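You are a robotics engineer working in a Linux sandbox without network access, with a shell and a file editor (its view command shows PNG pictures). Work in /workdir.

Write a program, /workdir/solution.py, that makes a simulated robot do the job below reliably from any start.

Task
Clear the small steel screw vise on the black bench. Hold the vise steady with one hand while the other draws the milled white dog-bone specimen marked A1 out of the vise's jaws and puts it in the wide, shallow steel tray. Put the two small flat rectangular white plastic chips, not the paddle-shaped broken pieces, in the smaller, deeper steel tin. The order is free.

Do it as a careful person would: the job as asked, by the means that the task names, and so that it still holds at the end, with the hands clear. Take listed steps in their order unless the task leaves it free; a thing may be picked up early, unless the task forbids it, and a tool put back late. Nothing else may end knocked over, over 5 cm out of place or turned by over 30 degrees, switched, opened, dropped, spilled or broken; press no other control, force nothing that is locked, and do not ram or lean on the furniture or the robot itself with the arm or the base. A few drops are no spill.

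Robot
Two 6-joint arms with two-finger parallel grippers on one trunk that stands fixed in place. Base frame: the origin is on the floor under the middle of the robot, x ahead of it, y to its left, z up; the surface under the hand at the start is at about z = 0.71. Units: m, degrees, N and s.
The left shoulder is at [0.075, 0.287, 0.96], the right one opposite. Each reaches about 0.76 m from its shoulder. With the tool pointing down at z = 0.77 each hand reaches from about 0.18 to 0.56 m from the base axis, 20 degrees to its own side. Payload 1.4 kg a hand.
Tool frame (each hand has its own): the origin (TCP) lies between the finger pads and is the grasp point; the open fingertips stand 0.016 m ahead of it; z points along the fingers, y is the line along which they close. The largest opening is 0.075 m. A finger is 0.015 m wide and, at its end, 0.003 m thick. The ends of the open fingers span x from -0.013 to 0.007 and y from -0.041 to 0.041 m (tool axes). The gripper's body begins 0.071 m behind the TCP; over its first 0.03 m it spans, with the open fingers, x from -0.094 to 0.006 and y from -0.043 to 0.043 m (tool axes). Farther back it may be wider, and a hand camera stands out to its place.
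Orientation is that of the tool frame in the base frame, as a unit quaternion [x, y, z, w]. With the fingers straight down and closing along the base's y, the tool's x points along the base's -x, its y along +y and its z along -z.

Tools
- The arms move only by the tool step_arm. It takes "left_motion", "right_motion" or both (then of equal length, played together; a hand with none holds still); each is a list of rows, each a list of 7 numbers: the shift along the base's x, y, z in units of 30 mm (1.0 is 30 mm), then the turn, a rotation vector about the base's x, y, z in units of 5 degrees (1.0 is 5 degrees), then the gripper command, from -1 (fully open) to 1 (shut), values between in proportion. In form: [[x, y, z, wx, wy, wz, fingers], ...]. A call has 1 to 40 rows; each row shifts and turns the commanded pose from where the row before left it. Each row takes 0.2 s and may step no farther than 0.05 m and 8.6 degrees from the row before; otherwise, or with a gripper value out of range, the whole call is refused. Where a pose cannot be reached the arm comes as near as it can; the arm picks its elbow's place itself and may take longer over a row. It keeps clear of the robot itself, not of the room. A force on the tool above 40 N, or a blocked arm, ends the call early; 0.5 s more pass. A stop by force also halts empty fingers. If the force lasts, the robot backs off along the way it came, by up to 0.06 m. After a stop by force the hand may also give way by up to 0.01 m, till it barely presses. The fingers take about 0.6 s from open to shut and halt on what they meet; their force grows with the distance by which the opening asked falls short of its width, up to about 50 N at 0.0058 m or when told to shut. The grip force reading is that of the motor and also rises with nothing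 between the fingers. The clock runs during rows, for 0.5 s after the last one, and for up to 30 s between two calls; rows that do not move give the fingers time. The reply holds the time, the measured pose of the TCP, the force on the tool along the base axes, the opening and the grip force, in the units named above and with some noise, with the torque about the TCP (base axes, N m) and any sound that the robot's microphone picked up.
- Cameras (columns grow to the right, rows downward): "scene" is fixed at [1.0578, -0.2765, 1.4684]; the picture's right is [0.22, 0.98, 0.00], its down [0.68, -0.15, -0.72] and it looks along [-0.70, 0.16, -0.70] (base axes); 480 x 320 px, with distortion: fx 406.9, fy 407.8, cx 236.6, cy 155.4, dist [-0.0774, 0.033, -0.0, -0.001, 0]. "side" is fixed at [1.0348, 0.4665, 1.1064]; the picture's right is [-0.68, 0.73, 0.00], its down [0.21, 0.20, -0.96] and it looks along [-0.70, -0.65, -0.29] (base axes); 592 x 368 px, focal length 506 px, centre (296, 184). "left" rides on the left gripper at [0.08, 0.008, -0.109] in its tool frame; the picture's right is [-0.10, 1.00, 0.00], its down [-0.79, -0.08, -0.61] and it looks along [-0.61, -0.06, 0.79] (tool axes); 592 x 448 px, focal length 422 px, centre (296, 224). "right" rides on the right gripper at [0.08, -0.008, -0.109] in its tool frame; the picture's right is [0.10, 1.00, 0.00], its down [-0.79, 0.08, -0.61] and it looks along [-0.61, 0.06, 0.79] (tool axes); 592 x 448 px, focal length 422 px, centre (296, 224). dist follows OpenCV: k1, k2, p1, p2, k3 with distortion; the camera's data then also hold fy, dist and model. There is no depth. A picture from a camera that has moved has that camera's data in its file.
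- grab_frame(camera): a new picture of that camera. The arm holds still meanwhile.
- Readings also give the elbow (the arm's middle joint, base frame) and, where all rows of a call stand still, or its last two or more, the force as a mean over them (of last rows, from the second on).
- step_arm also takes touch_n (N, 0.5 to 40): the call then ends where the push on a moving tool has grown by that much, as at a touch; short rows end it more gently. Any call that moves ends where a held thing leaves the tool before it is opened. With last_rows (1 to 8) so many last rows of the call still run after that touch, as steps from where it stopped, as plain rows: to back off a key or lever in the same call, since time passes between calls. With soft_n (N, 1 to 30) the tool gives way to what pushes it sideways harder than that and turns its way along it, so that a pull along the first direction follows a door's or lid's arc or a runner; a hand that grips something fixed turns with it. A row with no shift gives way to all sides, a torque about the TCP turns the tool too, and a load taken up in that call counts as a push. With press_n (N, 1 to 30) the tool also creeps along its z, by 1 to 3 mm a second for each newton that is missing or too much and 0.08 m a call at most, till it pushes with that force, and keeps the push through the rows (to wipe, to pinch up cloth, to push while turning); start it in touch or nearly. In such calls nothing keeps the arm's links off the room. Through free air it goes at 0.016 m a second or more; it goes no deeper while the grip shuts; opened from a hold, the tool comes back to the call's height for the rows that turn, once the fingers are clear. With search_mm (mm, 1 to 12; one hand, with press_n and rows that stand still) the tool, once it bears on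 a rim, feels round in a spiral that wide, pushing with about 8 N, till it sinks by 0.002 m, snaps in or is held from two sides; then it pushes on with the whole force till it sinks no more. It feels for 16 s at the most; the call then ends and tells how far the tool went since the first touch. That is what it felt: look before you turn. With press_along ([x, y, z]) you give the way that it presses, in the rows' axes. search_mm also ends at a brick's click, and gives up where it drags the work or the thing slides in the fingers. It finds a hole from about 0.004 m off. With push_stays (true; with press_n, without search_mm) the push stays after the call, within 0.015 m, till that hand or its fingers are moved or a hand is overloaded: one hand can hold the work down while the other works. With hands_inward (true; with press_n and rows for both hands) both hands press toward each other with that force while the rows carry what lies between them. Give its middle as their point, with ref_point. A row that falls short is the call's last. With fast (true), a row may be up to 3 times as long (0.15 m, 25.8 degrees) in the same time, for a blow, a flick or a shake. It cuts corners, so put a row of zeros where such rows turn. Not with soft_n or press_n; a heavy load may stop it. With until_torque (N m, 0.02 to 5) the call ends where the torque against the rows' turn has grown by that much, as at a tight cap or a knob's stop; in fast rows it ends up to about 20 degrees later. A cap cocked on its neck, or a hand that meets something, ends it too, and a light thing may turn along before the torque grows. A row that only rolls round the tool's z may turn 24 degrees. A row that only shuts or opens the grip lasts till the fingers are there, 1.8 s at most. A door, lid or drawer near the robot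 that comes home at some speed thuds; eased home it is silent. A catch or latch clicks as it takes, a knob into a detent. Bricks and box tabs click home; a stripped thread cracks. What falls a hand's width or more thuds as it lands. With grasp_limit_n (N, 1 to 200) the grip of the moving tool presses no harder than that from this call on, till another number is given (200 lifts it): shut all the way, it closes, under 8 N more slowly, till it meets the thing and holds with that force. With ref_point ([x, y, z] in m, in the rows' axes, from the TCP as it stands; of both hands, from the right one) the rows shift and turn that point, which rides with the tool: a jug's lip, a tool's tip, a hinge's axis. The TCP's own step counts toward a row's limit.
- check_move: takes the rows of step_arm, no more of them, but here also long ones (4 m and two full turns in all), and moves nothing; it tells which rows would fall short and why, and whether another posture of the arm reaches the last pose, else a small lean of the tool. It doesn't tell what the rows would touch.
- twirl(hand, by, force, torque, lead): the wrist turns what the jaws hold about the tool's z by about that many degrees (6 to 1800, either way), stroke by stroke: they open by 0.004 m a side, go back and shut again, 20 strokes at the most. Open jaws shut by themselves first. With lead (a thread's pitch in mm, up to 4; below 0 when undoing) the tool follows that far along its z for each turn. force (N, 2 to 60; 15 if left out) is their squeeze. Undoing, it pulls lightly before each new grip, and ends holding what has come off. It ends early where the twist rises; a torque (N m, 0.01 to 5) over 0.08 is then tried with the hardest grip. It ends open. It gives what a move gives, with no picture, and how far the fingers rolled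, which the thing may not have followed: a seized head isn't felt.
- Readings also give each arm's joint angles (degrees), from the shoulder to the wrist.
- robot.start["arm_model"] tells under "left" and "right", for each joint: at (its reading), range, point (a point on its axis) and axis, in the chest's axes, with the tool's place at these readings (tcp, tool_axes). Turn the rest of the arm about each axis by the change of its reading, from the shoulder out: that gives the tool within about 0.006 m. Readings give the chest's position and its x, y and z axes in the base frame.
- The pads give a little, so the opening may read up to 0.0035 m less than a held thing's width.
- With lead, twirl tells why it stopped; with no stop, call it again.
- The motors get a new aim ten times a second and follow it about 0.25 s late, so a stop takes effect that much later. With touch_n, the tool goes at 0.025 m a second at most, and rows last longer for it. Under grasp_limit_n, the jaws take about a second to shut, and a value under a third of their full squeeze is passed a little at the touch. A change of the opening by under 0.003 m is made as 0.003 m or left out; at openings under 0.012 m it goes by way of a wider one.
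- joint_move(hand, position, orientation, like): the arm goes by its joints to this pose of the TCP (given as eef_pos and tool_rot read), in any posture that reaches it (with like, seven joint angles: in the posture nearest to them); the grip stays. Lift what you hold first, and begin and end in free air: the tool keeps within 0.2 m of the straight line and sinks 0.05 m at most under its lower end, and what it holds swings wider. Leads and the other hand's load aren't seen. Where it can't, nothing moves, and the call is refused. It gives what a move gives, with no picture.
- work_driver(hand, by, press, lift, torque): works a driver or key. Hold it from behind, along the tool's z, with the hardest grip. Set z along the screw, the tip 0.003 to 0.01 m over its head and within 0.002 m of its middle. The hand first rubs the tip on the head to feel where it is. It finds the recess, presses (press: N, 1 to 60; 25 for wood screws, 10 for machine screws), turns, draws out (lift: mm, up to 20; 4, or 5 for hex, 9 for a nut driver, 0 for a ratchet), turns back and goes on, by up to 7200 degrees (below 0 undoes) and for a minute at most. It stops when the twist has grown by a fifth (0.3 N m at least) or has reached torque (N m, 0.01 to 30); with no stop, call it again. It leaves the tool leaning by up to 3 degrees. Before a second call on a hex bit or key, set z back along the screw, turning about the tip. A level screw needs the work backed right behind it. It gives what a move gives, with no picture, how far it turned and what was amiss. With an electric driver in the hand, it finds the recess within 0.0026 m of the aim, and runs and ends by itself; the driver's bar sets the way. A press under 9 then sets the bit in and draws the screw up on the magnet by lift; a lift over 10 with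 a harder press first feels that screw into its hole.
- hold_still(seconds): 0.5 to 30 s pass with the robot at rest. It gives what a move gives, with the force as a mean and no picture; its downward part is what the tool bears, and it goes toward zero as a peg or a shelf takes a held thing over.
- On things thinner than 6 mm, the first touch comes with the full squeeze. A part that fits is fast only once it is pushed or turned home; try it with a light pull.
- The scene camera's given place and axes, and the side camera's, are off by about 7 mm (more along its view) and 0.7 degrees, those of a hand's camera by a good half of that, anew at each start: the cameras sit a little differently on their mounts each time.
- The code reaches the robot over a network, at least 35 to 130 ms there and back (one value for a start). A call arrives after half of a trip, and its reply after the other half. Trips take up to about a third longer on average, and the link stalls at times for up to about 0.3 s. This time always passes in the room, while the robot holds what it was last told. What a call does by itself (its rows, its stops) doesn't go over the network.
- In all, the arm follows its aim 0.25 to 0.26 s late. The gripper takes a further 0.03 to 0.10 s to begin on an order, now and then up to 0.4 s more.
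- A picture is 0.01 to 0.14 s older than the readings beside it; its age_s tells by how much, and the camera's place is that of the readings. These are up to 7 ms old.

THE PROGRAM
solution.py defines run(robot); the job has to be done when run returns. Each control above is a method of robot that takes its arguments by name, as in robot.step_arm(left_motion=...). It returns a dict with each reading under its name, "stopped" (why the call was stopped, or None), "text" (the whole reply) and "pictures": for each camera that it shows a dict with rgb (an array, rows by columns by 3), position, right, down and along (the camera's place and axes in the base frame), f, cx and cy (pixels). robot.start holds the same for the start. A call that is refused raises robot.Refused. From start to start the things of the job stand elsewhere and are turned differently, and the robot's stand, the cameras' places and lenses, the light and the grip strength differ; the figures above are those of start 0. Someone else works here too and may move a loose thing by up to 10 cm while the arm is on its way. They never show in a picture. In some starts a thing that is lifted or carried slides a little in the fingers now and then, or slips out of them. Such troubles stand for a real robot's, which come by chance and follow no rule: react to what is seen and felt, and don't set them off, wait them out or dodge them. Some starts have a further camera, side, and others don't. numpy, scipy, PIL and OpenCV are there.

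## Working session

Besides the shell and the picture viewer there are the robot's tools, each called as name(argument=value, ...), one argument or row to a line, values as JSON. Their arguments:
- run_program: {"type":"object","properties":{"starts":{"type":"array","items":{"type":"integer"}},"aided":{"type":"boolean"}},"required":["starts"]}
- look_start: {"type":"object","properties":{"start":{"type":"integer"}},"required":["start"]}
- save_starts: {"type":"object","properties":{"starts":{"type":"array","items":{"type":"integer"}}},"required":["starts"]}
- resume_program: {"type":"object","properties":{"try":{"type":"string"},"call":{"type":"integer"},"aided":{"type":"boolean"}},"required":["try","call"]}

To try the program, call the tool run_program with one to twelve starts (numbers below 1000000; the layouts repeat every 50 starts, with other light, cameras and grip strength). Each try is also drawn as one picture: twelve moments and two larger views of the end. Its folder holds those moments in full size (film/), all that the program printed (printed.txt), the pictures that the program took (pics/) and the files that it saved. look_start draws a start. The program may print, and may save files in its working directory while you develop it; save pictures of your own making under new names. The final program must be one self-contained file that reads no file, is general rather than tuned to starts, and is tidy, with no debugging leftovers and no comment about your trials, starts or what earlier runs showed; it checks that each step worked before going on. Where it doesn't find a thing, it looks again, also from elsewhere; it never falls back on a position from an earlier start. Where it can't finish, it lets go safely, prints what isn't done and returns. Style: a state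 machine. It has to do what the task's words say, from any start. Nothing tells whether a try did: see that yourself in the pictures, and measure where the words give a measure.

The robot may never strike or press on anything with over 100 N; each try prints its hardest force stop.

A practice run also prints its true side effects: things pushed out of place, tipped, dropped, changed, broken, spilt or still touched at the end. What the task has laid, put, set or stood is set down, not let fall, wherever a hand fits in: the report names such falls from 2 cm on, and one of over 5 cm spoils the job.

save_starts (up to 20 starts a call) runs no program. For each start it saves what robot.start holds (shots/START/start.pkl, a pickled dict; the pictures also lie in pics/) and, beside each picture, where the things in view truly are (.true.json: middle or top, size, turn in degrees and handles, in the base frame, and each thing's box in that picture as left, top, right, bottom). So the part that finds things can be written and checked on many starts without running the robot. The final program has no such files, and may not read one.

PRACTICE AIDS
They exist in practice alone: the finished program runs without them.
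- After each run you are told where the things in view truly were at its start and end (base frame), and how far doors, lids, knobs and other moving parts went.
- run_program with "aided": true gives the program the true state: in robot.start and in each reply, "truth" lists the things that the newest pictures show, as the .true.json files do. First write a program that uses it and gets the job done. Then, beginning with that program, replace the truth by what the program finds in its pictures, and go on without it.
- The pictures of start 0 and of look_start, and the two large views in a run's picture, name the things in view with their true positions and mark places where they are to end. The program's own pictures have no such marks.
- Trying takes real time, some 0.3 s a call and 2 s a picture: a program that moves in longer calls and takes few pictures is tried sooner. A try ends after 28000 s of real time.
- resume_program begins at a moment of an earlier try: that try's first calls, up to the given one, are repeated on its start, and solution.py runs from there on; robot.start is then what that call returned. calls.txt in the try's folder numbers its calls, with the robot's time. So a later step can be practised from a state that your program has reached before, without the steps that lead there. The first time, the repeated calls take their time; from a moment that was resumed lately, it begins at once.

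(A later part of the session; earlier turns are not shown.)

```bash
cd /workdir; cat src/d_world.py src/e_plan.py
```

```text
JOINT_SIGMA = np.array([1.5, 1.5, 1.5, 3.5, 3.5, 4.5]) * DEG
MOUNT_SIGMA = np.array([0.0023, 0.0023, 0.005] + [0.3 * DEG] * 3)
STAND_SIGMA = np.array([0.005, 0.005, 0.01] + [0.55 * DEG] * 3)
WOBBLE_SIGMA = np.array([0.0015] * 3 + [0.3 * DEG] * 3)
STEEP = 0.6


class Fit(namedtuple("Fit", "shape mean cov shown matched strain")):
    """An outline laid on a picture: the estimate, its samples' fate, and how far it strained the prior."""

    @property
    def place(self):
        return self.mean[-4:-1]

    @property
    def score(self):
        return self.matched.sum() / self.shown.sum()


def kind_of(name):
    return name.split()[0]


def finger_outline(opening):
    """The two fingers' outline against a light ground, in the tool's frame."""
    inner = np.array([(6, -0.4, 16), (-5.5, -0.4, 16), (-18, -0.4, 2.5), (-36.5, -0.4, -25)])
    outer = np.array([(6, 1.1, 15), (6, 6.2, -13), (6, 11, -25)])
    one = Shape([(a, b, [0, into, 0]) for line, into in ((inner, 1), (outer, -1))
                 for a, b in zip(line, line[1:])], [], 3)
    parts = (one.points + [0, opening / 2, 0], one.along, one.outward)
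    return [np.vstack([part, part * [1, -1, 1]]) for part in parts]


def nudged(pose, twist):
    """A pose shifted and turned along its own axes."""
    return Pose(pose.p + (pose.R @ twist[..., :3, None])[..., 0], pose.R @ turn(twist[..., 3:]))


def seen_from(frame, pose):
    """A pose given in the frame of another."""
    back = np.swapaxes(frame.R, -1, -2)
    return Pose((back @ (pose.p - frame.p)[..., None])[..., 0], back @ pose.R)


def adjust(view, camera, outline, prior, prior_cov, reaches):
    """Fits unknowns so that outline samples fall on the picture's edges.

    camera(values) is the camera's pose in the outline's frame. The last unknown is how far (px)
    bright edges bloom outward. Returns the estimate, its covariance and which samples matched.
    """
    mean, stiffness = prior, np.linalg.inv(prior_cov)
    probes = np.vstack([np.zeros(len(mean)), 1e-5 * np.eye(len(mean))])
    for reach in reaches:
        cameras = camera(mean + probes)
        pixels, normals = view.outline(pick(cameras, 0), *outline)
        offset, found = view.edges(pixels, normals, reach)
        J = dot(view.project(cameras, outline[0])[1:] - pixels, normals).T / 1e-5
        J[:, -1] = 1
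        offset, change = offset - mean[-1], np.zeros(len(mean))
        for scale in np.maximum(reach * np.array([1.0, 0.5, 0.35]), 0.7):
            weight = found / (1 + ((offset - J @ change) / scale) ** 2) ** 2
            weight = weight / (0.7 * scale) ** 2 * min(1.0, 40 / len(offset))
            cov = np.linalg.inv(stiffness + J.T * weight @ J)
            change = cov @ (J.T @ (weight * offset) + stiffness @ (prior - mean))
        mean = mean + change
    return mean, cov, found & (np.abs(offset - J @ change) < 0.45 * reach)


class World:
    """What the pictures have told about the things, the cameras' mounts and the joints' errors."""

    def __init__(self, cameras):
        self.filter = Filter()
        self.shapes = {}
        self.chip_count = 0
        self.last_seen = {}
        self.bare = np.zeros(GRID.shape[:2], np.uint8)
        for name in cameras:
            self.filter.reset(name, MOUNT_SIGMA if name in HANDS else STAND_SIGMA)
        for hand in HANDS:
            self.filter.reset(hand + " joints", JOINT_SIGMA)

    def joint_error(self, hand):
        return self.filter[hand + " joints"]

    def thing(self, name):
        return Thing(self.shapes[name], on_bench(self.filter[name]))

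    def things(self, *but):
        return [self.thing(name) for name in self.shapes if name not in but]

    def fixtures(self, *but):
        """The things that are tall enough to hide others."""
        return self.things("specimen", *self.known("chip"), *but)

    def known(self, kind):
        return [name for name in self.shapes if kind_of(name) == kind]

    def forget(self, name):
        self.shapes.pop(name, None)
        self.filter.drop(name)

    def unknowns(self, view):
        """Where the filter keeps what a view's camera pose depends on."""
        more = ("wobble", view.name + " joints") if view.name in HANDS else ()
        return self.filter.index(view.name, *more)

    def camera(self, view, values=None):
        if values is None:
            values = self.filter.mean[self.unknowns(view)]
        pose = view.given
        if view.name in HANDS:
            joints = view.joints[view.name]
            read = forward(view.name, joints)[0]
            true = nudged(forward(view.name, joints + values[..., 12:18])[0], values[..., 6:12])
            pose = Pose(true.p + true.R @ ((pose.p - read.p) @ read.R), true.R @ read.R.T @ pose.R)
        return nudged(pose, values[..., :6])

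    def begin(self, view):
        """Prepares for a new picture: fresh wobble, and the arms are masked out."""
        self.filter.reset("wobble", WOBBLE_SIGMA)
        if view.name in HANDS:
            self.filter.loosen(view.name + " joints", 0.05 * JOINT_SIGMA)
        camera = self.camera(view)
        for hand in HANDS:
            pose = forward(hand, view.joints[hand] + self.joint_error(hand))[0]
            centres, radii = arm_spheres(hand, pose, view.openings[hand])
            ends = np.cumsum([len(FINGER), len(FINGER), len(PALM), len(HOUSING), 3])
            parts = np.split(np.arange(len(radii)), ends)
            for part in parts[:3] if hand == view.name else parts:
                view.cover(camera, centres[part], radii[part])

    def prior(self, index, sigma, mean):
        """The estimate of some unknowns, followed by further, independent ones."""
        cov = np.diag(np.r_[np.zeros(len(index)), np.square(sigma)])
        cov[:len(index), :len(index)] = self.filter.cov[np.ix_(index, index)]
        return np.r_[self.filter.mean[index], mean], cov

    def unhidden(self, view, points, things):
        camera = self.camera(view)
        shown = view.shows(view.project(camera, points))
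        for thing in things:
            shown &= ~thing.hides(points, camera.p)
        return shown

    def visible(self, view, thing, name):
        """A thing's outline as it faces the camera, and which of its samples nothing hides."""
        shape, camera = thing.shape, self.camera(view)
        facing = [1, -1 if shape.upright and thing.local(camera.p)[1] < 0 else 1, 1]
        outline = [part * facing for part in (shape.points, shape.along, shape.outward)]
        points = to_base(thing.pose, outline[0])
        return outline, self.unhidden(view, points, [thing] * (shape is VISE) + self.fixtures(name))

    def fit(self, view, name, shape, place):
        """Fits a shape's outline near a place, together with the camera's pose."""
        thing, index = Thing(shape, on_bench(place)), self.unknowns(view)
        outline, shown = self.visible(view, thing, name)
        if shown.mean() < 0.3:
            return None
        scale = view.f / np.linalg.norm(thing.pose.p - self.camera(view).p) / 1000
        bloom = max(0.4, scale * (shape is CHIP))
        prior, prior_cov = self.prior(index, [0.03, 0.03, 0.3, bloom], np.r_[place, 0.3])
        reaches = np.maximum(scale * np.array([5, 3.5, 2.5, 1.5, 1.2]) * max(1, shape.radius / 0.06), 2)
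        reaches = np.r_[reaches, max(2, 1.2 * scale)]

        def camera(values):
            return seen_from(on_bench(values[..., -4:-1]), self.camera(view, values))

        mean, cov, hits = adjust(view, camera, [part[shown] for part in outline], prior, prior_cov, reaches)
        matched = np.zeros(len(shown), bool)
        matched[shown] = hits
        strain = (mean - prior) @ np.linalg.solve(prior_cov, mean - prior)
        return Fit(shape, mean, cov, shown, matched, strain)

    def keep(self, view, name, fit):
        """Takes a fit into the estimate."""
        self.filter.reset("sighting", [0.03, 0.03, 0.3], fit.place)
        index = np.r_[self.unknowns(view), self.filter.index("sighting")]
        self.filter.accept(index, fit.mean[:-1], fit.cov[:-1, :-1])
        self.filter.replace(name, "sighting", fit.shape.period, [0.001, 0.001, 0.0006 / fit.shape.radius])
        self.shapes[name] = fit.shape
        self.last_seen[kind_of(name)] = fit.place

    def calibrate(self, view):
        """Finds how a hand's camera sits on its mount from the outline of the fingers."""
        mount = seen_from(forward(view.name, view.joints[view.name])[0], view.given)
        index = self.filter.index(view.name)
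        prior, prior_cov = self.prior(index, [0.2], [0.0])
        outline = finger_outline(view.openings[view.name])
        fits = [adjust(view, lambda values: nudged(mount, values[..., :6]), outline, prior, prior_cov,
                       np.r_[first, 10, 7, 5, 3, 3]) for first in ([30, 20, 14], [20, 14], [])]
        mean, cov, matched = max(fits, key=lambda fit: fit[2].sum())
        if matched.reshape(2, -1).mean(1).min() < 0.6:
            return False
        self.filter.accept(index, mean[:6], cov[:6, :6] + 0.01 * prior_cov[:6, :6])
        return True

    def brightness(self, view, fit, points):
        """The picture's brightness at points of a fitted thing's frame."""
        return view.brightness(view.project(self.camera(view, fit.mean), to_base(on_bench(fit.place), points)))

    def has_neck(self, view, fit):
        """Whether a narrow, bright neck leads on from a rectangle's end, as on a broken piece."""
        white = np.median(self.brightness(view, fit, CHIP_FACE))
        for end in (-1, 1):
            points = np.array([(end * x, y, 2) for x in (22, 26, 30) for y in (-8, -3, -1.5, 0, 1.5, 3, 8)])
            bright = (self.brightness(view, fit, points / 1000) > 0.6 * white).reshape(3, -1)
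            if bright[:, 1:-1].any(1).all() and bright[:, [0, -1]].mean() < 0.4:
                return True
        return False

    def is_chip(self, view, fit):
        """A chip is a blank, bright rectangle of the right size with dark bench along every side."""
        eye, pose = self.camera(view, fit.mean).p, on_bench(fit.place)
        shown = self.unhidden(view, to_base(pose, CHIP_FACE), self.fixtures())
        if shown.mean() < 0.7:
            return False
        face = self.brightness(view, fit, CHIP_FACE[shown])
        facing = CHIP.outward @ pose.R.T @ (eye - pose.p) > 0
        around = CHIP.points + 0.003 * CHIP.outward - 0.004 * facing[:, None] * UP
        dark = self.brightness(view, fit, around) < 0.6 * np.median(face)
        shown = self.unhidden(view, to_base(pose, around), self.fixtures())
        bloom = fit.mean[-1] * np.linalg.norm(eye - pose.p) / view.f
        return (all(dark[CHIP.side == side].mean() > 0.3 and (dark | ~shown)[CHIP.side == side].mean() > 0.7
                    for side in range(4))
                and dark.mean() > 0.6 and dark[shown].mean() > 0.88
                and np.percentile(face, 3) > 0.85 * np.median(face) and -0.0005 < bloom < 0.0012)

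    def is_specimen(self, view, fit):
        """Both tabs and the neck must show; a standing one must be seen from the side."""
        thing = Thing(fit.shape, on_bench(fit.place))
        part = np.digitize(fit.shape.points[:, 0], [-0.0225, 0.0225])
        if min(fit.matched[part == i].mean() for i in range(3)) < (0.3 if fit.shape.upright else 0.45):
            return False
        if fit.shape is CLAMPED and not ("vise" in self.shapes and self.thing("vise").distance(
                to_base(thing.pose, CLAMPED.points)).min() < 0.002):
            return False
        return not fit.shape.upright or abs(unit(thing.local(self.camera(view).p))[1]) > 0.25

    def convinces(self, view, name, fit, expected):
        """Whether a fit is the thing. Less is asked where the thing was expected."""
        if fit is None or fit.strain > 20 or fit.shape is CHIP and self.has_neck(view, fit):
            return False
        least = 0.58 if fit.shape.upright else 0.75 if fit.shape in (CHIP, LYING) else 0.85
        if expected:
            return fit.score > least - 0.1 and fit.matched.sum() > 15
        if view.name not in HANDS:
            return fit.score > 0.68 and fit.shown.mean() > 0.6
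        if fit.score < least or fit.shown.mean() < (0.7 if fit.shape is CHIP else 0.6):
            return False
        if fit.shape.radius < 0.055 and unit(self.camera(view).p - on_bench(fit.place).p)[2] < STEEP - 0.05:
            return False
        if name == "specimen":
            return self.is_specimen(view, fit)
        if any(np.linalg.norm(self.filter[other][:2] - fit.place[:2]) < room
               for other, room in (("tray", 0.08), ("tin", 0.045), ("vise", 0.02))
               if other != name and other in self.shapes):
            return False
        return fit.shape is not CHIP or self.is_chip(view, fit)

    def follow(self, view, name):
        """Looks for a known thing where it is expected, then just beside that place."""
        place = self.filter[name]
        for shifts in ([0.0], 0.007 * heading(np.arange(6) * np.pi / 3)):
            fits = [self.fit(view, name, self.shapes[name], place + shift) for shift in shifts]
            fits = [fit for fit in fits if self.convinces(view, name, fit, True)
                    and np.linalg.norm((fit.place - place)[:2]) < 0.012]
            if fits:
                self.keep(view, name, max(fits, key=lambda fit: fit.score))
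                return True
        return False

    def discover(self, view, kind):
        """Searches the whole picture for a kind of thing; gives the convincing fits, best first."""
        count = 10 if kind in ("chip", "specimen") else 3
        fits = [self.fit(view, kind, shape, place) for shape in SHAPES[kind]
                for place in view.search(self.camera(view), shape, count)]
        return sorted((fit for fit in fits if self.convinces(view, kind, fit, False)),
                      key=lambda fit: 0.01 * fit.strain - fit.matched.mean())

    def leads(self, view, kind):
        """Where a fixed camera's picture suggests that a thing may be."""
        self.begin(view)
        return [fit.place for fit in self.discover(view, kind)[:2]]

    def in_plain_view(self, view, name):
        thing, eye = self.thing(name), self.camera(view).p
        sight = thing.local(eye)
        return (np.linalg.norm(sight) < 0.42 and unit(sight)[2] > STEEP
                and not (thing.shape.upright and abs(unit(sight)[1]) < 0.25)
                and self.visible(view, thing, name)[1].mean() > (0.7 if name == "vise" else 0.85))

    def note_bare(self, view):
        """Notes where a picture shows the dark bench with nothing on it."""
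        camera, points = self.camera(view), GRID.reshape(-1, 3)
        pixels = view.project(camera, points)
        shown = view.shows(pixels) & (unit(camera.p - points)[:, 2] > 0.6)
        dark = view.brightness(pixels) < 0.55 * np.percentile(view.gray, 99.5)
        self.bare.flat[shown] = dark[shown]

    def room(self, points):
        """How far the bench is known to be bare all round points."""
< truncated lines 303-327 >
...     fit = self.fit(view, name, CHIP, place)
            if fit and name not in seen:
                self.keep(view, name, fit)
                seen.add(name)
        self.note_bare(view)
        return seen


# ----------------------------------------------------------------------------------- planning

def handle(x, y, z, closing, skew, lean, width, depth, cost):
    """Where the pads may close on a thing: ranges of x, y and z (mm), the direction of closing and
    how far the hand may be skewed and leant against it (degrees), the width there, how far the
    fingertips reach past the point (mm), and a cost that ranks the handles."""
    return [np.array([x, y, z, (-skew, skew), (-62, 62), (-lean, lean), (8, 20)]
                     + [(value, value) for value in (closing + flip, width, depth, cost)], float)
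            for flip in (0, 180)]


HANDLES = {
    VISE: handle((22, 22), (50.5, 50.5), (31, 38), 0, 3, 4, 30, 8, 0.0)         # bracket's sides
    + handle((12, 32), (50.5, 50.5), (37, 40), 90, 5, 12, 8.6, 4, 0.6)          # bracket's faces
    + handle((21, 21), (-30, -30), (33, 37), 0, 90, 4, 24.6, 7, 0.1)            # post
    + handle((-30, -20), (2.5, 2.5), (30, 30), 90, 3, 40, 26, 6, 0.1)           # stem
    + handle((14, 14), (-49, 50), (10, 12), 0, 3, 4, 46, 4, 0.6),               # base plate
    CHIP: handle((-9, 9), (0, 0), (0, 0), 90, 22, 0, 18, 0, 0.0)
    + handle((0, 0), (-2, 2), (0, 0), 0, 14, 0, 30, 0, 0.3),
    LYING: handle((-45, -28), (0, 0), (0, 0), 90, 22, 0, 20, 0, 0.0)
    + handle((28, 45), (0, 0), (0, 0), 90, 22, 0, 20, 0, 0.0),
    **{shape: handle((-47, -27), (0, 0), (z + 2, z + 6), 90, 28, 22, 2, 6, 0.0)
       + handle((27, 47), (0, 0), (z + 2, z + 6), 90, 28, 22, 2, 6, 0.0)
       for shape, z in ((STANDING, 10), (CLAMPED, 30))}}
UNFIT = 30.0
HOVER = 0.05
FLOOR = 0.004
MIDDLE = on_bench(np.array([0.44, 0.0, 0.0]))


class Plan(namedtuple("Plan", "pose opening width cost sample pull", defaults=[None])):
    """A hand pose with the fingers' opening, the width they will meet, the cost, the sample that
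    the search found it by, and for a drag the pull. The fields may hold a whole batch."""

    def first(self):
        return Plan(pick(self.pose, 0), *(field[0] for field in self[1:5]))


def evolve(cost, samples, rng, rounds=10):
    """Random search in the unit cube that narrows down on its best samples; gives them, best first."""
    costs = cost(samples)
    for spread in np.geomspace(0.15, 0.015, rounds):
        best = np.argsort(costs)[:24]
        children = np.repeat(samples[best], 10, 0)
        children += spread * rng.normal(size=children.shape) * (rng.random(children.shape) < 0.6)
        children = np.clip(children, 0, 0.999)
        samples, costs = np.vstack([samples[best], children]), np.r_[costs[best], cost(children)]
    return samples[np.argsort(costs)]


def shortfall(value, wanted, least):
    """No cost above the wanted value, a cost of 3 at the least, and a prohibitive one below it."""
    lack = np.maximum(wanted - value, 0) / (wanted - least)
    return 3 * np.minimum(lack, 1) ** 2 + (lack > 1) * (UNFIT + lack)


def separation(spheres, others, lift=0.0):
    """How near an arm comes to the other arm, on a way up by lift."""
    a, b = (np.float32(centres - BENCH * UP) for centres, _ in (spheres, others))
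    squares = dot(a, a)[..., None] + dot(b, b)[..., None, :] - 2 * a @ np.swapaxes(b, -1, -2)
    below = b[..., None, :, 2] - a[..., 2:]
    squares += (below - np.clip(below, 0, lift)) ** 2 - below ** 2
    return (np.sqrt(np.maximum(squares, 0)) - np.float32(spheres[1][:, None] + others[1])).min((-1, -2))


def closeness(spheres, others):
    return shortfall(separation(spheres, others, 0.12), 0.045, 0.012)


def from_shoulder(hand, points):
    return np.linalg.norm((points - shoulder(hand))[..., :2], axis=-1)


def unlike(poses, near):
    """The cost of departing from an earlier plan."""
    if near is None:
        return 0
    return (3 * np.minimum(np.linalg.norm(turn_between(near.pose.R, poses.R), axis=-1), 0.4)
            + 20 * np.minimum(np.linalg.norm(poses.p - near.pose.p, axis=-1), 0.03))


def seeded(samples, near):
    return samples if near is None else np.vstack([near.sample, samples])


class Planner:
    """Chooses hand poses that can be reached and that keep clear of everything."""

    def __init__(self, world):
        self.world = world
        self.rng = np.random.default_rng(0)
        self.crowded_from = np.inf

    def gaps(self, centres, radii):
        """How far spheres are from the things."""
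        gap = np.full(centres.shape[:-1], 0.05)
        low = centres[..., 2] - radii < BENCH + 0.075
        for thing in self.world.things():
            near = low & (np.abs(centres - thing.pose.p).max(-1) < thing.shape.radius + 0.07)
            gap[near] = np.minimum(gap[near], thing.distance(centres[near]) - (radii + 0 * gap)[near])
        return gap

    def pose_cost(self, hand, poses, opening, others=None):
        """What speaks against poses that the hand comes down to from above."""
        joints, spare = inverse(hand, poses)
        spare = np.minimum(spare, inverse(hand, shifted(poses, HOVER * UP))[1])
        cost = shortfall(spare, 0.025, 0.005) + 0.1 * joints[:, 5] ** 2
        good = np.flatnonzero(cost < UNFIT)
        cost[cost >= UNFIT] += 10 * UNFIT
        centres, radii = arm_spheres(hand, pick(poses, good), (opening + 0 * cost)[good])
        gap = np.min([self.gaps(centres + lift * UP, radii) for lift in (0, 0.015, 0.035)], 0)
        height = centres[..., 2] - radii - BENCH
        crowded = np.minimum(centres[..., 0] + radii - self.crowded_from, 0.1 - height)
        cost[good] += (shortfall(gap[:, :FINGER_COUNT].min(1), 0.008, 0.001)
                       + shortfall(height[:, ABOVE_PADS].min(1), 0.012, 0.004)
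                       + shortfall(np.minimum(gap, height)[:, FINGER_COUNT:].min(1), 0.02, 0.003)
                       + 100 * np.maximum(crowded[:, FINGER_COUNT:], 0).max(1))
        if others is not None:
            cost[good] += closeness((centres, radii), others)
        return cost

    def grips(self, hand, name, samples, others=None, near=None):
        """The grips on a thing that samples of the unit cube stand for."""
        thing = self.world.thing(name)
        flat = thing.shape in (CHIP, LYING)
        table = np.array(HANDLES[thing.shape])
        low, high = np.moveaxis(table[(samples[:, 0] * len(table)).astype(int)], -1, 0)
        values = low + (high - low) * np.pad(samples[:, 1:], ((0, 0), (0, 4)))
        x, y, z, skew, tilt, lean, play, closing, width, depth, rank = values.T
        R = thing.pose.R @ tool_turn((closing - 90 + skew) * DEG, tilt * DEG, lean * DEG)
        pad = np.c_[np.clip(tilt / 5, -4, 4) * flat, 0 * depth, 1000 * FINGERTIP - depth] / 1000
        poses = Pose(to_base(thing.pose, values[:, :3] / 1000) - (R @ pad[..., None])[..., 0], R)
        opening = (width + play) / 1000
        cost = self.pose_cost(hand, poses, opening, others) + rank + unlike(poses, near)
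        cost += (tilt / (45 if flat else 70)) ** 2 + ((20 - play) / 8) ** 2
        if thing.shape is not VISE:
            cost += (skew / 16) ** 2 + (lean / 16) ** 2
            cost += ((np.abs(x) - 33 * (thing.shape is not CHIP)) / 10) ** 2
        return Plan(poses, opening, width / 1000, cost, samples)

    def grip(self, hand, name, others=None, near=None):
        """The best grip on a thing; with near, one like that earlier plan is preferred."""
        def grips(samples):
            return self.grips(hand, name, samples, others, near)

        samples = seeded(self.rng.random((3000, 8)), near)
        return grips(evolve(lambda v: grips(v).cost, samples, self.rng)[:1]).first()

    def hold(self, hand, near=None):
        """A grip on the vise, chosen together with the other hand's grip on the specimen."""
        def holds(v):
            return self.grips(hand, "vise", v, near=near)

        def draws(v):
            return self.grips(OTHER[hand], "specimen", v)

        def cost(v):
            hold, draw = holds(v[:, :8]), draws(v[:, 8:])
            return hold.cost + draw.cost + closeness(arm_spheres(OTHER[hand], draw.pose, draw.opening),
                                                     arm_spheres(hand, hold.pose, hold.opening))

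        halves = []
        for grips in (holds, draws):
            samples = self.rng.random((8000, 8))
            costs = grips(samples).cost
            fit = np.argsort(costs)[:max(30, (costs < UNFIT).sum())]
            halves.append(samples[self.rng.choice(fit, 3000)])
        samples = np.hstack(halves)
        kinds = (samples[:, 0] * len(HANDLES[VISE])).astype(int)
        best = np.vstack([evolve(cost, samples[kinds == kind], self.rng, 3)[:24] for kind in set(kinds)])
        best = evolve(cost, seeded(best, near), self.rng, 14)[:1]
        return holds(best[:, :8])._replace(cost=cost(best), sample=best).first()

    def search(self, poses, cost, low, high, near=None):
        """The best parameters within bounds, and a plan with their pose and cost."""
        def values(samples):
            return low + (high - low) * samples

        samples = seeded(self.rng.random((3000, len(low))), near)
        best = evolve(lambda v: cost(values(v)), samples, self.rng)[:1]
        return values(best)[0], Plan(pick(poses(values(best)), 0), 0.0, 0.0, cost(values(best))[0], best[0])

    def setdown(self, hand, name, load, others, spared, near=None):
        """A hand pose that sets the load down inside a container, away from the spared points;
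        with no container named, on bare bench where the other hand can take it over."""
        opening, level = load.width + 0.012, BENCH + FLOOR * bool(name) + 0.004
        tips = np.array([(x, y * opening / 2, FINGERTIP) for x in (-0.006, 0.006) for y in (-1, 1)])
        if name:
            box = self.world.thing(name)
            frame, inner = box.pose, (box.shape.box_middle + box.shape.box_half).max(0)[:2] - 0.007
        else:
            frame, inner = MIDDLE, np.array([0.12, 0.12])

        def poses(v):
            R = tool_turn(v[:, 2], v[:, 3], v[:, 4])
            p = to_base(frame, v[:, :3] * [1, 1, 0]) - R @ load.points.mean(0)
            p[:, 2] = level - (np.vstack([load.points, tips]) @ R[:, 2].T).min(0)
            return Pose(p, R)

        def cost(v):
            candidates = poses(v)
            placed = to_base(candidates, load.points)
            total = self.pose_cost(hand, candidates, opening, others) + unlike(candidates, near)
            if name:
                total += shortfall((inner - np.abs(box.local(placed)[..., :2])).min((1, 2)), 0.02, 0.004)
            else:
                total += shortfall(self.world.room(placed).min(1), 0.045, 0.015)
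                total += 30 * np.maximum(from_shoulder(OTHER[hand], placed.mean(1)) - 0.45, 0)
            total += shortfall(level - placed[..., 2].mean(1), -0.011, -0.018)
            total += 6 * (1 - candidates.R[:, 2] @ load.up) + 0.3 * dot(v[:, :2], v[:, :2] / inner ** 2)
            for point in spared:
                total += 30 * np.maximum(0.035 - np.linalg.norm((placed.mean(1) - point)[:, :2], axis=1), 0)
            return total

        limits = np.r_[inner, np.pi, 62 * DEG, 30 * DEG]
        return self.search(poses, cost, -limits, limits, near)[1]

    def drag(self, hand, name, near=None):
        """Where shut fingertips can press on a thing to pull it into the open, and the pull."""
        thing = self.world.thing(name)
        top = thing.shape.box_middle[0] + thing.shape.box_half[0]
        outline = to_base(thing.pose, thing.shape.points[::3])
        spots = np.maximum(top[:2] - 0.005, 0)

        def poses(v):
            R = tool_turn(v[:, 2], v[:, 3], v[:, 4])
            spot = to_base(thing.pose, np.c_[v[:, :2], top[2] + 0.003 + 0 * v[:, 0]])
            tip = np.outer(np.clip(0.02 * v[:, 3], -0.006, 0.006), [1, 0, 0]) + FINGERTIP * UP
            return Pose(spot - (R @ tip[..., None])[..., 0], R)

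        def cost(v):
            start, pull = poses(v), heading(v[:, 5]) * v[:, 6:]
            total = unlike(start, near) + dot(v[:, 3:5], v[:, 3:5]) + dot(v[:, :2], v[:, :2] / top[:2] ** 2)
            total += np.max([self.pose_cost(hand, shifted(start, share * pull), 0.0)
                             for share in (0, 0.25, 0.6, 1)], 0)
            for other in self.world.things(name):
                least = min(other.distance(outline).min(), 0.003)
                gap = [other.distance(outline + share * pull[:, None]).min(1) for share in (0.25, 0.6, 1)]
                total += shortfall(np.min(gap, 0), least + 0.006, least - 0.001)
            end = thing.pose.p + pull
            total += 100 * np.maximum(0.035 - self.world.room(end), 0) + 10 * v[:, 6]
            return total + 40 * np.maximum(from_shoulder(hand, end) - 0.54, 0)

        limits = np.r_[spots, np.pi, 62 * DEG, 50 * DEG, np.pi]
        best, plan = self.search(poses, cost, np.r_[-limits, 0.03], np.r_[limits, 0.08], near)
        return plan._replace(pull=heading(best[5]) * best[6])

    def viewpoint(self, hand, thing, name, stance, others, load):
        """A hand pose, turned much like a stance, from which its camera has a clear view of a thing."""
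        target, nearest = thing.pose.p, 0.245 + 1.2 * thing.shape.radius
        own = np.arctan2(*(target - shoulder(hand))[1::-1])
        points = to_base(thing.pose, thing.shape.points[::len(thing.shape.points) // 7])

        def poses(v):
            R = tool_turn(own + v[:, 0], v[:, 1], v[:, 2])
            return Pose(target - v[:, 3:] * (R @ CAMERA_AIM) - R @ CAMERA_PLACE[hand], R)

        def cost(v):
            candidates = poses(v)
            sight = -candidates.R @ CAMERA_AIM
            total = self.pose_cost(hand, candidates, WIDEST, others) + 10 * (v[:, 3] - nearest)
            total += np.square(v[:, :3] - stance) @ [1.5, 4, 4] + shortfall(sight[:, 2], STEEP + 0.15, STEEP + 0.02)
            if thing.shape.upright:
                total += 15 * np.maximum(0.5 - np.abs(sight @ thing.pose.R[:, 1]), 0)
            for other in self.world.fixtures(name):
                total += 8 * other.hides(points, target + v[:, 3:] * sight).mean(1)
            along = np.clip(sight @ (others[0] - target).T, 0, v[:, 3:])
            aside = np.linalg.norm(others[0] - target - along[..., None] * sight[:, None], axis=-1) - others[1]
            total += 5 * np.clip(1 - aside.min(1) / thing.shape.radius, 0, 1)
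            if load:
                total += 20 * (1 - candidates.R[:, 2] @ load.up)
                total += shortfall(to_base(candidates, load.points)[..., 2].min(1) - BENCH, 0.12, 0.1)
            return total + shortfall(candidates.p[:, 2] - BENCH, 0.14, 0.125)

        return self.search(poses, cost, np.r_[np.array([-100, -25, -30]) * DEG, nearest],
                           np.r_[np.array([100, 35, 30]) * DEG, nearest + 0.15])[1]
```

```bash
cd /workdir; cat src/f_move.py
```

```text
# ------------------------------------------------------------------------------------- moving

CRUISE = BENCH + 0.135
PARKED = {hand: Pose(np.array([0.17, 0.52 * side, 0.93]), tool_turn(np.pi / 2 * side, 0.0, 0.0))
          for hand, side in SIDE.items()}
STILL = [0.0] * 6


class Setback(Exception):
    """A step did not work out and has to be tried anew."""


def alike(a, b, within):
    return (np.linalg.norm((a.p - b.p)[:2]) < within
            and np.linalg.norm(turn_between(a.R, b.R)) < 10 * DEG)


class Arms:
    """Moves the hands to true poses, allowing for the joints' errors and friction."""

    def __init__(self, robot, world):
        self.robot, self.world, self.reading = robot, world, robot.start
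        self.asked = dict.fromkeys(HANDS, WIDEST)

    def joints(self, hand):
        R = Rotation.from_quat(self.reading[hand + "_tool_rot"]).as_matrix()
        return inverse(hand, Pose(np.array(self.reading[hand + "_eef_pos"], float), R))[0]

    def pose(self, hand):
        return forward(hand, self.joints(hand) + self.world.joint_error(hand))[0]

    def opening(self, hand):
        return self.reading[hand + "_grip_width"]

    def grips_something(self, hand):
        return self.asked[hand] == 0 and self.opening(hand) > 0.0006

    def spheres(self, hand):
        return arm_spheres(hand, self.pose(hand), self.opening(hand))

    def view(self, camera):
        picture = self.robot.grab_frame(camera=camera)["pictures"][camera]
        return View(camera, picture, {hand: self.joints(hand) for hand in HANDS},
                    {hand: self.opening(hand) for hand in HANDS})

    def path(self, hand, start, end, pace):
        """Poses to command between two true poses: even in the joints, and never sagging."""
        first, last = (inverse(hand, pose)[0] - self.world.joint_error(hand) for pose in (start, end))
        last = np.clip(last, JOINT_LOW, JOINT_HIGH)
        for count in range(1, 200):
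            path = forward(hand, np.linspace(first, last, count + 1))[0]
            line = np.linspace(path.p[0], path.p[-1], count + 1)
            path.p[:, 2] = np.maximum(path.p[:, 2], line[:, 2])
            if alike(start, end, 0.09):
                path = Pose(line, path.R)
            if np.linalg.norm(rows_of(path).reshape(-1, 3), axis=1).max() <= pace:
                break
        return path

    def play(self, rows, rest=1, **options):
        """Plays rows for one or both hands, with the fingers as they were last asked."""
        length = max(map(len, rows.values())) + rest
        padded = {hand: [[*map(float, row), 1 - 2 * self.asked[hand] / WIDEST]
                         for row in [*own, *[STILL] * (length - len(own))]] for hand, own in rows.items()}
        for begin in range(0, length, 40):
            motions = {hand + "_motion": own[begin:begin + 40] for hand, own in padded.items()}
            try:
                self.reading = self.robot.step_arm(**motions, **options)
            except self.robot.Refused as refusal:
                raise Setback(f"a move was refused: {refusal}") from refusal
            if self.reading["stopped"]:
                raise Setback(f"a move was {self.reading['stopped']}")

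    def fingers(self, hand, opening, **options):
        self.asked[hand] = float(opening)
        self.play({hand: []}, rest=3, **options)

    def slide(self, hand, goal, pace=0.65, **options):
        self.play({hand: rows_of(self.path(hand, self.pose(hand), goal, pace))}, **options)

    def rise(self, hand):
        """Lifts the hand straight up to cruising height, the first part with care."""
        start = self.pose(hand)
        for step in (0.02, 0.04, 1, 1):
            height = self.pose(hand).p[2]
            if height > CRUISE - 0.012:
                return
            self.slide(hand, shifted(start, (min(height + step, CRUISE) - start.p[2]) * UP))

    def passes_clear(self, hand, start, end):
        """Whether the way between two poses keeps clear of the other arm."""
        joints = np.linspace(inverse(hand, start)[0], inverse(hand, end)[0], 25)
        spheres = arm_spheres(hand, forward(hand, joints)[0], max(self.opening(hand), self.asked[hand]))
        apart = separation(spheres, self.spheres(OTHER[hand]))
        return apart.min() > min(0.025, apart[0] - 0.003, apart[-1] - 0.003)

    def travel(self, hand, goal):
        """Takes a hand up, across above everything on the bench, and down to its goal."""
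        self.rise(hand)
        start, above = self.pose(hand), shifted(goal, max(CRUISE - goal.p[2], 0) * UP)
        aside = [-0.04, 0.13 * SIDE[hand], 0.02]
        for stops in ([above], [shifted(start, aside), shifted(above, aside), above]):
            if all(self.passes_clear(hand, *leg) for leg in zip([start] + stops, stops)):
                break
        else:
            raise Setback(f"the other arm is in the {hand} hand's way")
        for stop in stops:
            self.slide(hand, stop, 0.8 if self.grips_something(hand) else 1.4, rest=2)
        if goal.p[2] < CRUISE:
            self.slide(hand, goal, rest=2)

    def park(self, hand):
        if np.linalg.norm(self.pose(hand).p - PARKED[hand].p) > 0.08:
            self.travel(hand, PARKED[hand])

    def descend(self, hand, goal, touch=False):
        """Lowers the hand to a pose in shrinking steps; with touch, on until it rests on something.
        The joints are soft, so steps that the hand does not follow only build up a light push.
        Tells whether it got there."""
        bottom = goal.p[2] - 0.012 * touch
        mark, push = np.inf, 0.0
        for _ in range(30):
            now = self.pose(hand).p
            height, aside = now[2] - goal.p[2], np.linalg.norm((now - goal.p)[:2])
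            if now[2] < mark - 0.002:
                mark, push = now[2], 0.0
            step = np.clip(0.4 * height, 0.004, 0.015)
            if now[2] < bottom + 0.0015 and aside < 0.003 or push > (0.011 if height < 0.008 else 0.018 + step):
                break
            aim = max(now[2] - step * (aside < 0.0025 + 0.15 * abs(height)), bottom)
            self.slide(hand, shifted(goal, (aim - goal.p[2]) * UP))
            push += now[2] - aim
        error = self.pose(hand).p - goal.p
        return error[2] < 0.011 and np.linalg.norm(error[:2]) < 0.006


def rows_of(path):
    """The steps along a path in step_arm's units."""
    return np.c_[np.diff(path.p, axis=0) / 0.03, turn_between(path.R[:-1], path.R[1:]) / (5 * DEG)]
```

```bash
cd /workdir; cat src/g_job.py
```

```text
# ------------------------------------------------------------------------------------ the job

CONTAINER = {"specimen": "tray", "chip": "tin"}
USUAL_HAND = {"specimen": "right", "tray": "right", "chip": "left", "tin": "left", "vise": "left"}
GENTLE_GRIP, FIRM_GRIP = 20, 200
MOST_TRIES, MOST_SETBACKS = 8, 24
STANCES = np.array([(0, -5, 0), (60, 20, 15), (-60, 20, -15)]) * DEG      # yaw, tilt, lean
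SEARCH_PLACES = np.array([(x, y, 0) for x in (0.4, 0.52, 0.64) for y in np.linspace(-0.36, 0.36, 7)])

# A thing in the fingers: its corners and which way is up in the tool's frame, its width between
# the pads, and the hand's pose when it was gripped.
Load = namedtuple("Load", "points up width origin")


def as_load(thing, pose, width):
    """A thing as it sits in the hand once the fingers have squared and centred it."""
    signs = np.array(list(np.ndindex(2, 2, 2))) * 2 - 1
    corners = to_base(thing.pose, thing.shape.box_middle + thing.shape.box_half * signs)
    axes = np.vstack([thing.pose.R.T, -thing.pose.R.T]) @ pose.R
    square = turn(np.cross(axes[axes[:, 1].argmax()], [0, 1, 0]))
    points = ((corners - pose.p) @ pose.R - [0, 0, 0.01]) @ square.T + [0, 0, 0.01]
    return Load(points - points.mean(0) * [0, 1, 0], square @ pose.R[2], width, pose)


def place_of(load, pose):
    """The place (x, y, yaw) on the bench under a load."""
    corners = to_base(pose, load.points)
    length = corners[4] - corners[0]
    return np.r_[corners.mean(0)[:2], np.arctan2(length[1], length[0])]


class Job:
    """The state machine. Each state is a method that returns the next one."""

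    def __init__(self, robot):
        cameras = list(robot.start["pictures"])
        self.fixed_cameras = sorted(camera for camera in cameras if camera not in HANDS)
        self.world = World(cameras)
        self.arms = Arms(robot, self.world)
        self.planner = Planner(self.world)
        self.left_to_do = Counter(specimen=1, chip=2)
        self.tries = Counter()
        self.kind = self.name = self.hand = self.plan = self.holder = self.load = None
        self.surveyed = set()
        self.drawn = False
        self.put_at = []

    def run(self):
        state, setbacks = self.calibrate, 0
        while state and setbacks < MOST_SETBACKS + 4:
            try:
                state = state()
            except Setback as trouble:
                print(f"Setback: {trouble}.")
                setbacks += 1
                if setbacks >= MOST_SETBACKS:
                    self.tries.update(dict.fromkeys(CONTAINER, MOST_TRIES))
                state = self.recover
        for kind, count in self.left_to_do.items():
            if count:
                print(f"Not done: {count} {kind} still to be put in the {CONTAINER[kind]}.")

    # Looking

    def picture(self, hand):
        """Takes a picture with a hand's camera; gives the names of the things that it shows."""
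        kinds = {"tray", "tin", "vise", "chip"}
        if self.left_to_do["specimen"] and not (self.load and self.kind == "specimen"):
            kinds.add("specimen")
        return self.world.observe(self.arms.view(hand), kinds)

    def look(self, hand, name, stance, place=None):
        """Takes a picture of a known thing, or of a place where one of that kind may be."""
        if OTHER[hand] != self.holder:
            self.arms.park(OTHER[hand])
        thing = self.world.thing(name) if place is None else Thing(SHAPES[name][0], on_bench(place))
        view = self.planner.viewpoint(hand, thing, name, stance, self.arms.spheres(OTHER[hand]), self.load)
        if view.cost >= UNFIT:
            return set()
        if not self.load:
            self.arms.rise(hand)
            self.arms.asked[hand] = WIDEST
        self.arms.travel(hand, view.pose)
        return self.picture(hand)

    def places_to_look(self, kind):
        """Where a thing was last seen and what the fixed cameras suggest, from every stance; then
        the rest of the bench, ever farther from there."""
        last = self.world.last_seen.get(kind)
        if last is not None:
            yield from ((last, stance) for stance in STANCES)
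        for camera in self.fixed_cameras if kind not in CONTAINER else []:
            for place in self.world.leads(self.arms.view(camera), kind):
                yield from ((place, stance) for stance in STANCES[:2])
        if last is None:
            last = np.array([0.5, 0.15 * SIDE[USUAL_HAND[kind]], 0])
        order = np.argsort(np.linalg.norm((SEARCH_PLACES - last)[:, :2], axis=1))
        for places in np.split(SEARCH_PLACES[order], [9]):
            yield from ((place, stance) for stance in STANCES for place in places)

    def find(self, kind, hand):
        """Searches until a hand's camera has seen a thing of that kind."""
        if self.world.known(kind):
            return
        for place, stance in self.places_to_look(kind):
            alone = self.holder or self.load
            self.look(hand if alone or place[1] * SIDE[hand] > -0.12 else OTHER[hand], kind, stance, place)
            if self.world.known(kind):
                return
        self.tries[self.kind] += MOST_TRIES // 2
        raise Setback(f"no {kind} was found")

    def confirm(self, hand, name):
        """Whether a hand's camera sees a thing from one of the stances, the nearest first."""
        roll = self.arms.joints(hand)[5] * SIDE[hand]
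        return any(name in self.world.shapes and name in self.look(hand, name, stance)
                   for stance in sorted(STANCES, key=lambda stance: abs(stance[0] - roll)))

    def survey(self, hand):
        """Looks at the same things from all stances, which tells the errors of the arm's joints."""
        for name in [box for box in CONTAINER.values() if USUAL_HAND[box] == hand] + ["vise"]:
            for stance in STANCES:
                self.find(name, hand)
                self.look(hand, name, stance)
        self.surveyed.add(hand)

    def approach(self, hand, name, plan, goal):
        """Hovers over a goal, looks, and plans again with plan(goal) till the goal stays put."""
        confirmed = False
        for _ in range(5):
            if name not in self.world.shapes:
                raise Setback(f"the {kind_of(name)} is no longer where it was")
            last, goal = goal, plan(goal)
            if goal.cost >= UNFIT:
                raise Setback(f"the {hand} hand has no way to the {kind_of(name)}")
            hover = shifted(goal.pose, (HOVER + 0.03 * bool(self.load)) * UP)
            if not self.load:
                self.arms.asked[hand] = goal.opening
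            if not alike(self.arms.pose(hand), hover, 0.025):
                self.arms.travel(hand, hover)
            self.arms.slide(hand, hover, rest=2)
            if confirmed and alike(last.pose, goal.pose, 0.02):
                return goal
            confirmed = name in self.picture(hand) or self.confirm(hand, name)
            if not confirmed:
                self.world.forget(name)
            if not self.load and not self.holder:
                self.find("vise", hand)
        raise Setback(f"the {kind_of(name)} does not stay put")

    # Gripping

    def lower(self, hand, pose, touch=False):
        if not self.arms.descend(hand, pose, touch):
            raise Setback(f"the {hand} hand did not get down to its place")

    def close_on(self, hand, name, width, tolerance):
        self.arms.fingers(hand, 0.0, grasp_limit_n=GENTLE_GRIP)
        if not self.arms.grips_something(hand) or abs(self.arms.opening(hand) - width + 0.0007) > tolerance:
            raise Setback(f"the {hand} hand's fingers did not close on the {kind_of(name)}")

    def release(self, hand):
        """Opens a hand just enough to let go, and lifts it."""
        if self.arms.grips_something(hand):
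            self.arms.fingers(hand, min(self.arms.opening(hand) + 0.013, WIDEST))
        if hand == self.hand:
            self.load = None
        self.arms.rise(hand)
        if hand == self.holder:
            self.holder = None

    def set_down(self, pose):
        """Lowers the load and checks that it is still held; gives its place."""
        self.lower(self.hand, pose)
        if not self.arms.grips_something(self.hand):
            raise Setback(f"the {self.kind} is no longer in the fingers")
        return place_of(self.load, self.arms.pose(self.hand))

    def free_the_holder(self):
        """Takes the hand on the vise away, with the working hand out of its way."""
        if self.holder:
            holder = self.holder
            self.arms.rise(self.hand)
            pose = self.arms.pose(self.hand)
            if separation(self.arms.spheres(holder), self.arms.spheres(self.hand), 0.15) < 0.05:
                self.arms.slide(self.hand, shifted(pose, [-0.03, 0.15 * SIDE[self.hand], 0]))
            self.release(holder)
            self.arms.park(holder)

    # States

    def calibrate(self):
        """Checks the hands' cameras against the fingers."""
        for hand in HANDS:
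            for yaw in (0, 25, 50):
                swing = turn(yaw * DEG * SIDE[hand] * UP)
                self.arms.travel(hand, Pose(PARKED[hand].p - [yaw / 1000, 0, 0], swing @ PARKED[hand].R))
                if self.world.calibrate(self.arms.view(hand)):
                    break
        return self.choose

    def choose(self):
        """Picks what to do next; what has given trouble waits for the rest."""
        kinds = [kind for kind in CONTAINER if self.left_to_do[kind] and self.tries[kind] < MOST_TRIES]
        if not kinds:
            return self.finish
        self.kind = min(kinds, key=lambda kind: self.tries[kind] // 3)
        self.tries[self.kind] += 1
        return self.locate

    def locate(self):
        """Finds the thing, its container and the vise."""
        for hand in HANDS:
            if hand not in self.surveyed:
                self.survey(hand)
        hand = USUAL_HAND[self.kind]
        self.find(CONTAINER[self.kind], hand)
        self.find("vise", hand)
        vise = self.world.filter["vise"]
        if self.planner.crowded_from == np.inf:
            self.planner.crowded_from = vise[0] + 0.1
            self.world.last_seen.setdefault("specimen", vise + 0.08 * heading(vise[2]))
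        self.find(self.kind, hand)
        return self.assign

    def assign(self):
        """Picks the hand and the means: a grip if possible, else a drag into the open first."""
        usual, least, choice = USUAL_HAND[self.kind], np.inf, None
        grip, dear = (self.take, 4) if self.drawn or self.kind == "chip" else (self.hold_vise, 14)
        for state, hand, extra in ((grip, usual, 0), (self.drag, usual, dear),
                                   (grip, OTHER[usual], 10), (self.drag, OTHER[usual], dear + 5)):
            extra += 2 * self.tries[state, hand]
            for name in self.world.known(self.kind) if extra < least else []:
                if state == self.hold_vise:
                    plan = self.planner.hold(OTHER[hand])
                else:
                    plan = (self.planner.drag if state == self.drag else self.planner.grip)(hand, name)
                if plan.cost < UNFIT and plan.cost + extra < least:
                    least, choice = plan.cost + extra, (state, hand, name, plan)
        if not choice:
            for name in self.world.known(self.kind):
                self.world.forget(name)
            raise Setback(f"neither hand can get at the {self.kind}")
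        state, self.hand, self.name, self.plan = choice
        self.tries[state, self.hand] += 1
        return state

    def drag(self):
        """Presses a fingertip on a thing that cannot be gripped and pulls it into the open."""
        hand, name = self.hand, self.name
        self.arms.park(OTHER[hand])
        drag = self.approach(hand, name, lambda near: self.planner.drag(hand, name, near), self.plan)
        self.lower(hand, drag.pose, touch=True)
        self.world.last_seen[self.kind] = self.world.filter[name] + drag.pull
        self.world.forget(name)
        self.arms.slide(hand, shifted(self.arms.pose(hand), drag.pull), 0.15)
        return self.let_go

    def hold_vise(self):
        """The other hand takes hold of the vise's body, leaving room for the one that draws."""
        holder = OTHER[self.hand]

        def plan(near):
            if "specimen" not in self.world.shapes:
                raise Setback("the specimen is no longer where it was")
            return self.planner.hold(holder, near)

        self.arms.park(self.hand)
        hold = self.approach(holder, "vise", plan, self.plan)
        self.lower(holder, hold.pose)
        self.close_on(holder, "vise", hold.width, 0.005)
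        self.holder = holder
        self.plan = self.planner.grips(self.hand, "specimen", hold.sample[None, 8:]).first()
        return self.take

    def take(self):
        """Grips the chosen thing and draws it up and clear."""
        hand, name = self.hand, self.name
        if not self.holder:
            self.arms.park(OTHER[hand])
        others = self.arms.spheres(OTHER[hand])
        grip = self.approach(hand, name, lambda near: self.planner.grip(hand, name, others, near), self.plan)
        thing = self.world.thing(name)
        self.world.last_seen[self.kind] = self.world.filter[name]
        self.world.forget(name)
        self.lower(hand, grip.pose, touch=not thing.shape.upright)
        self.close_on(hand, name, grip.width, 0.0015)
        if not thing.shape.upright:
            self.arms.fingers(hand, 0.0, grasp_limit_n=FIRM_GRIP)
        self.load = as_load(thing, self.arms.pose(hand), grip.width)
        self.tries["put"] = 0
        self.arms.rise(hand)
        if not self.arms.grips_something(hand):
            raise Setback(f"the {self.kind} did not come up with the hand")
        self.drawn |= self.kind == "specimen"
        return self.put

    def put(self):
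        """Sets the held thing down inside its container."""
        hand, box = self.hand, CONTAINER[self.kind]

        def plan(near):
            return self.planner.setdown(hand, box, self.load, self.arms.spheres(OTHER[hand]), self.put_at, near)

        self.find(box, hand)
        goal = plan(None)
        if hand != USUAL_HAND[self.kind] or goal.cost > 5:
            self.free_the_holder()
            goal = plan(None)
            if goal.cost >= UNFIT:
                return self.hand_over
        self.put_at.append(self.set_down(self.approach(hand, box, plan, goal).pose))
        self.left_to_do[self.kind] -= 1
        self.tries = Counter({kind: self.tries[kind] for kind in CONTAINER if kind != self.kind})
        self.world.last_seen.pop(self.kind)
        return self.let_go

    def hand_over(self):
        """Sets the held thing down on bare bench, for the hand that can reach its container."""
        hand = self.hand
        self.look(hand, "tin", STANCES[0], np.r_[MIDDLE.p[:2], 0])
        goal = self.planner.setdown(hand, None, self.load, self.arms.spheres(OTHER[hand]), [])
        if goal.cost >= UNFIT:
            raise Setback(f"there is no room to hand the {self.kind} over")
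        self.arms.travel(hand, shifted(goal.pose, HOVER * UP))
        self.world.last_seen[self.kind] = self.set_down(goal.pose)
        return self.let_go

    def put_back(self):
        """Returns the held thing to where it was taken from."""
        self.arms.travel(self.hand, shifted(self.load.origin, HOVER * UP))
        self.arms.descend(self.hand, self.load.origin)
        return self.let_go

    def let_go(self):
        """Frees both hands and lifts them, the working hand first."""
        if self.hand:
            self.release(self.hand)
        self.free_the_holder()
        for hand in HANDS:
            self.release(hand)
        return self.choose

    def recover(self):
        """After a setback, what is still held is set down; anything else begins anew."""
        if self.load and self.arms.grips_something(self.hand):
            self.tries["put"] += 1
            if self.tries["put"] < 6:
                return self.put if self.tries["put"] < 3 else self.put_back
        elif self.load:
            self.world.last_seen[self.kind] = place_of(self.load, self.arms.pose(self.hand))
        return self.let_go

    def finish(self):
        for hand in HANDS:
            self.arms.park(hand)


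def run(robot):
    Job(robot).run()
```

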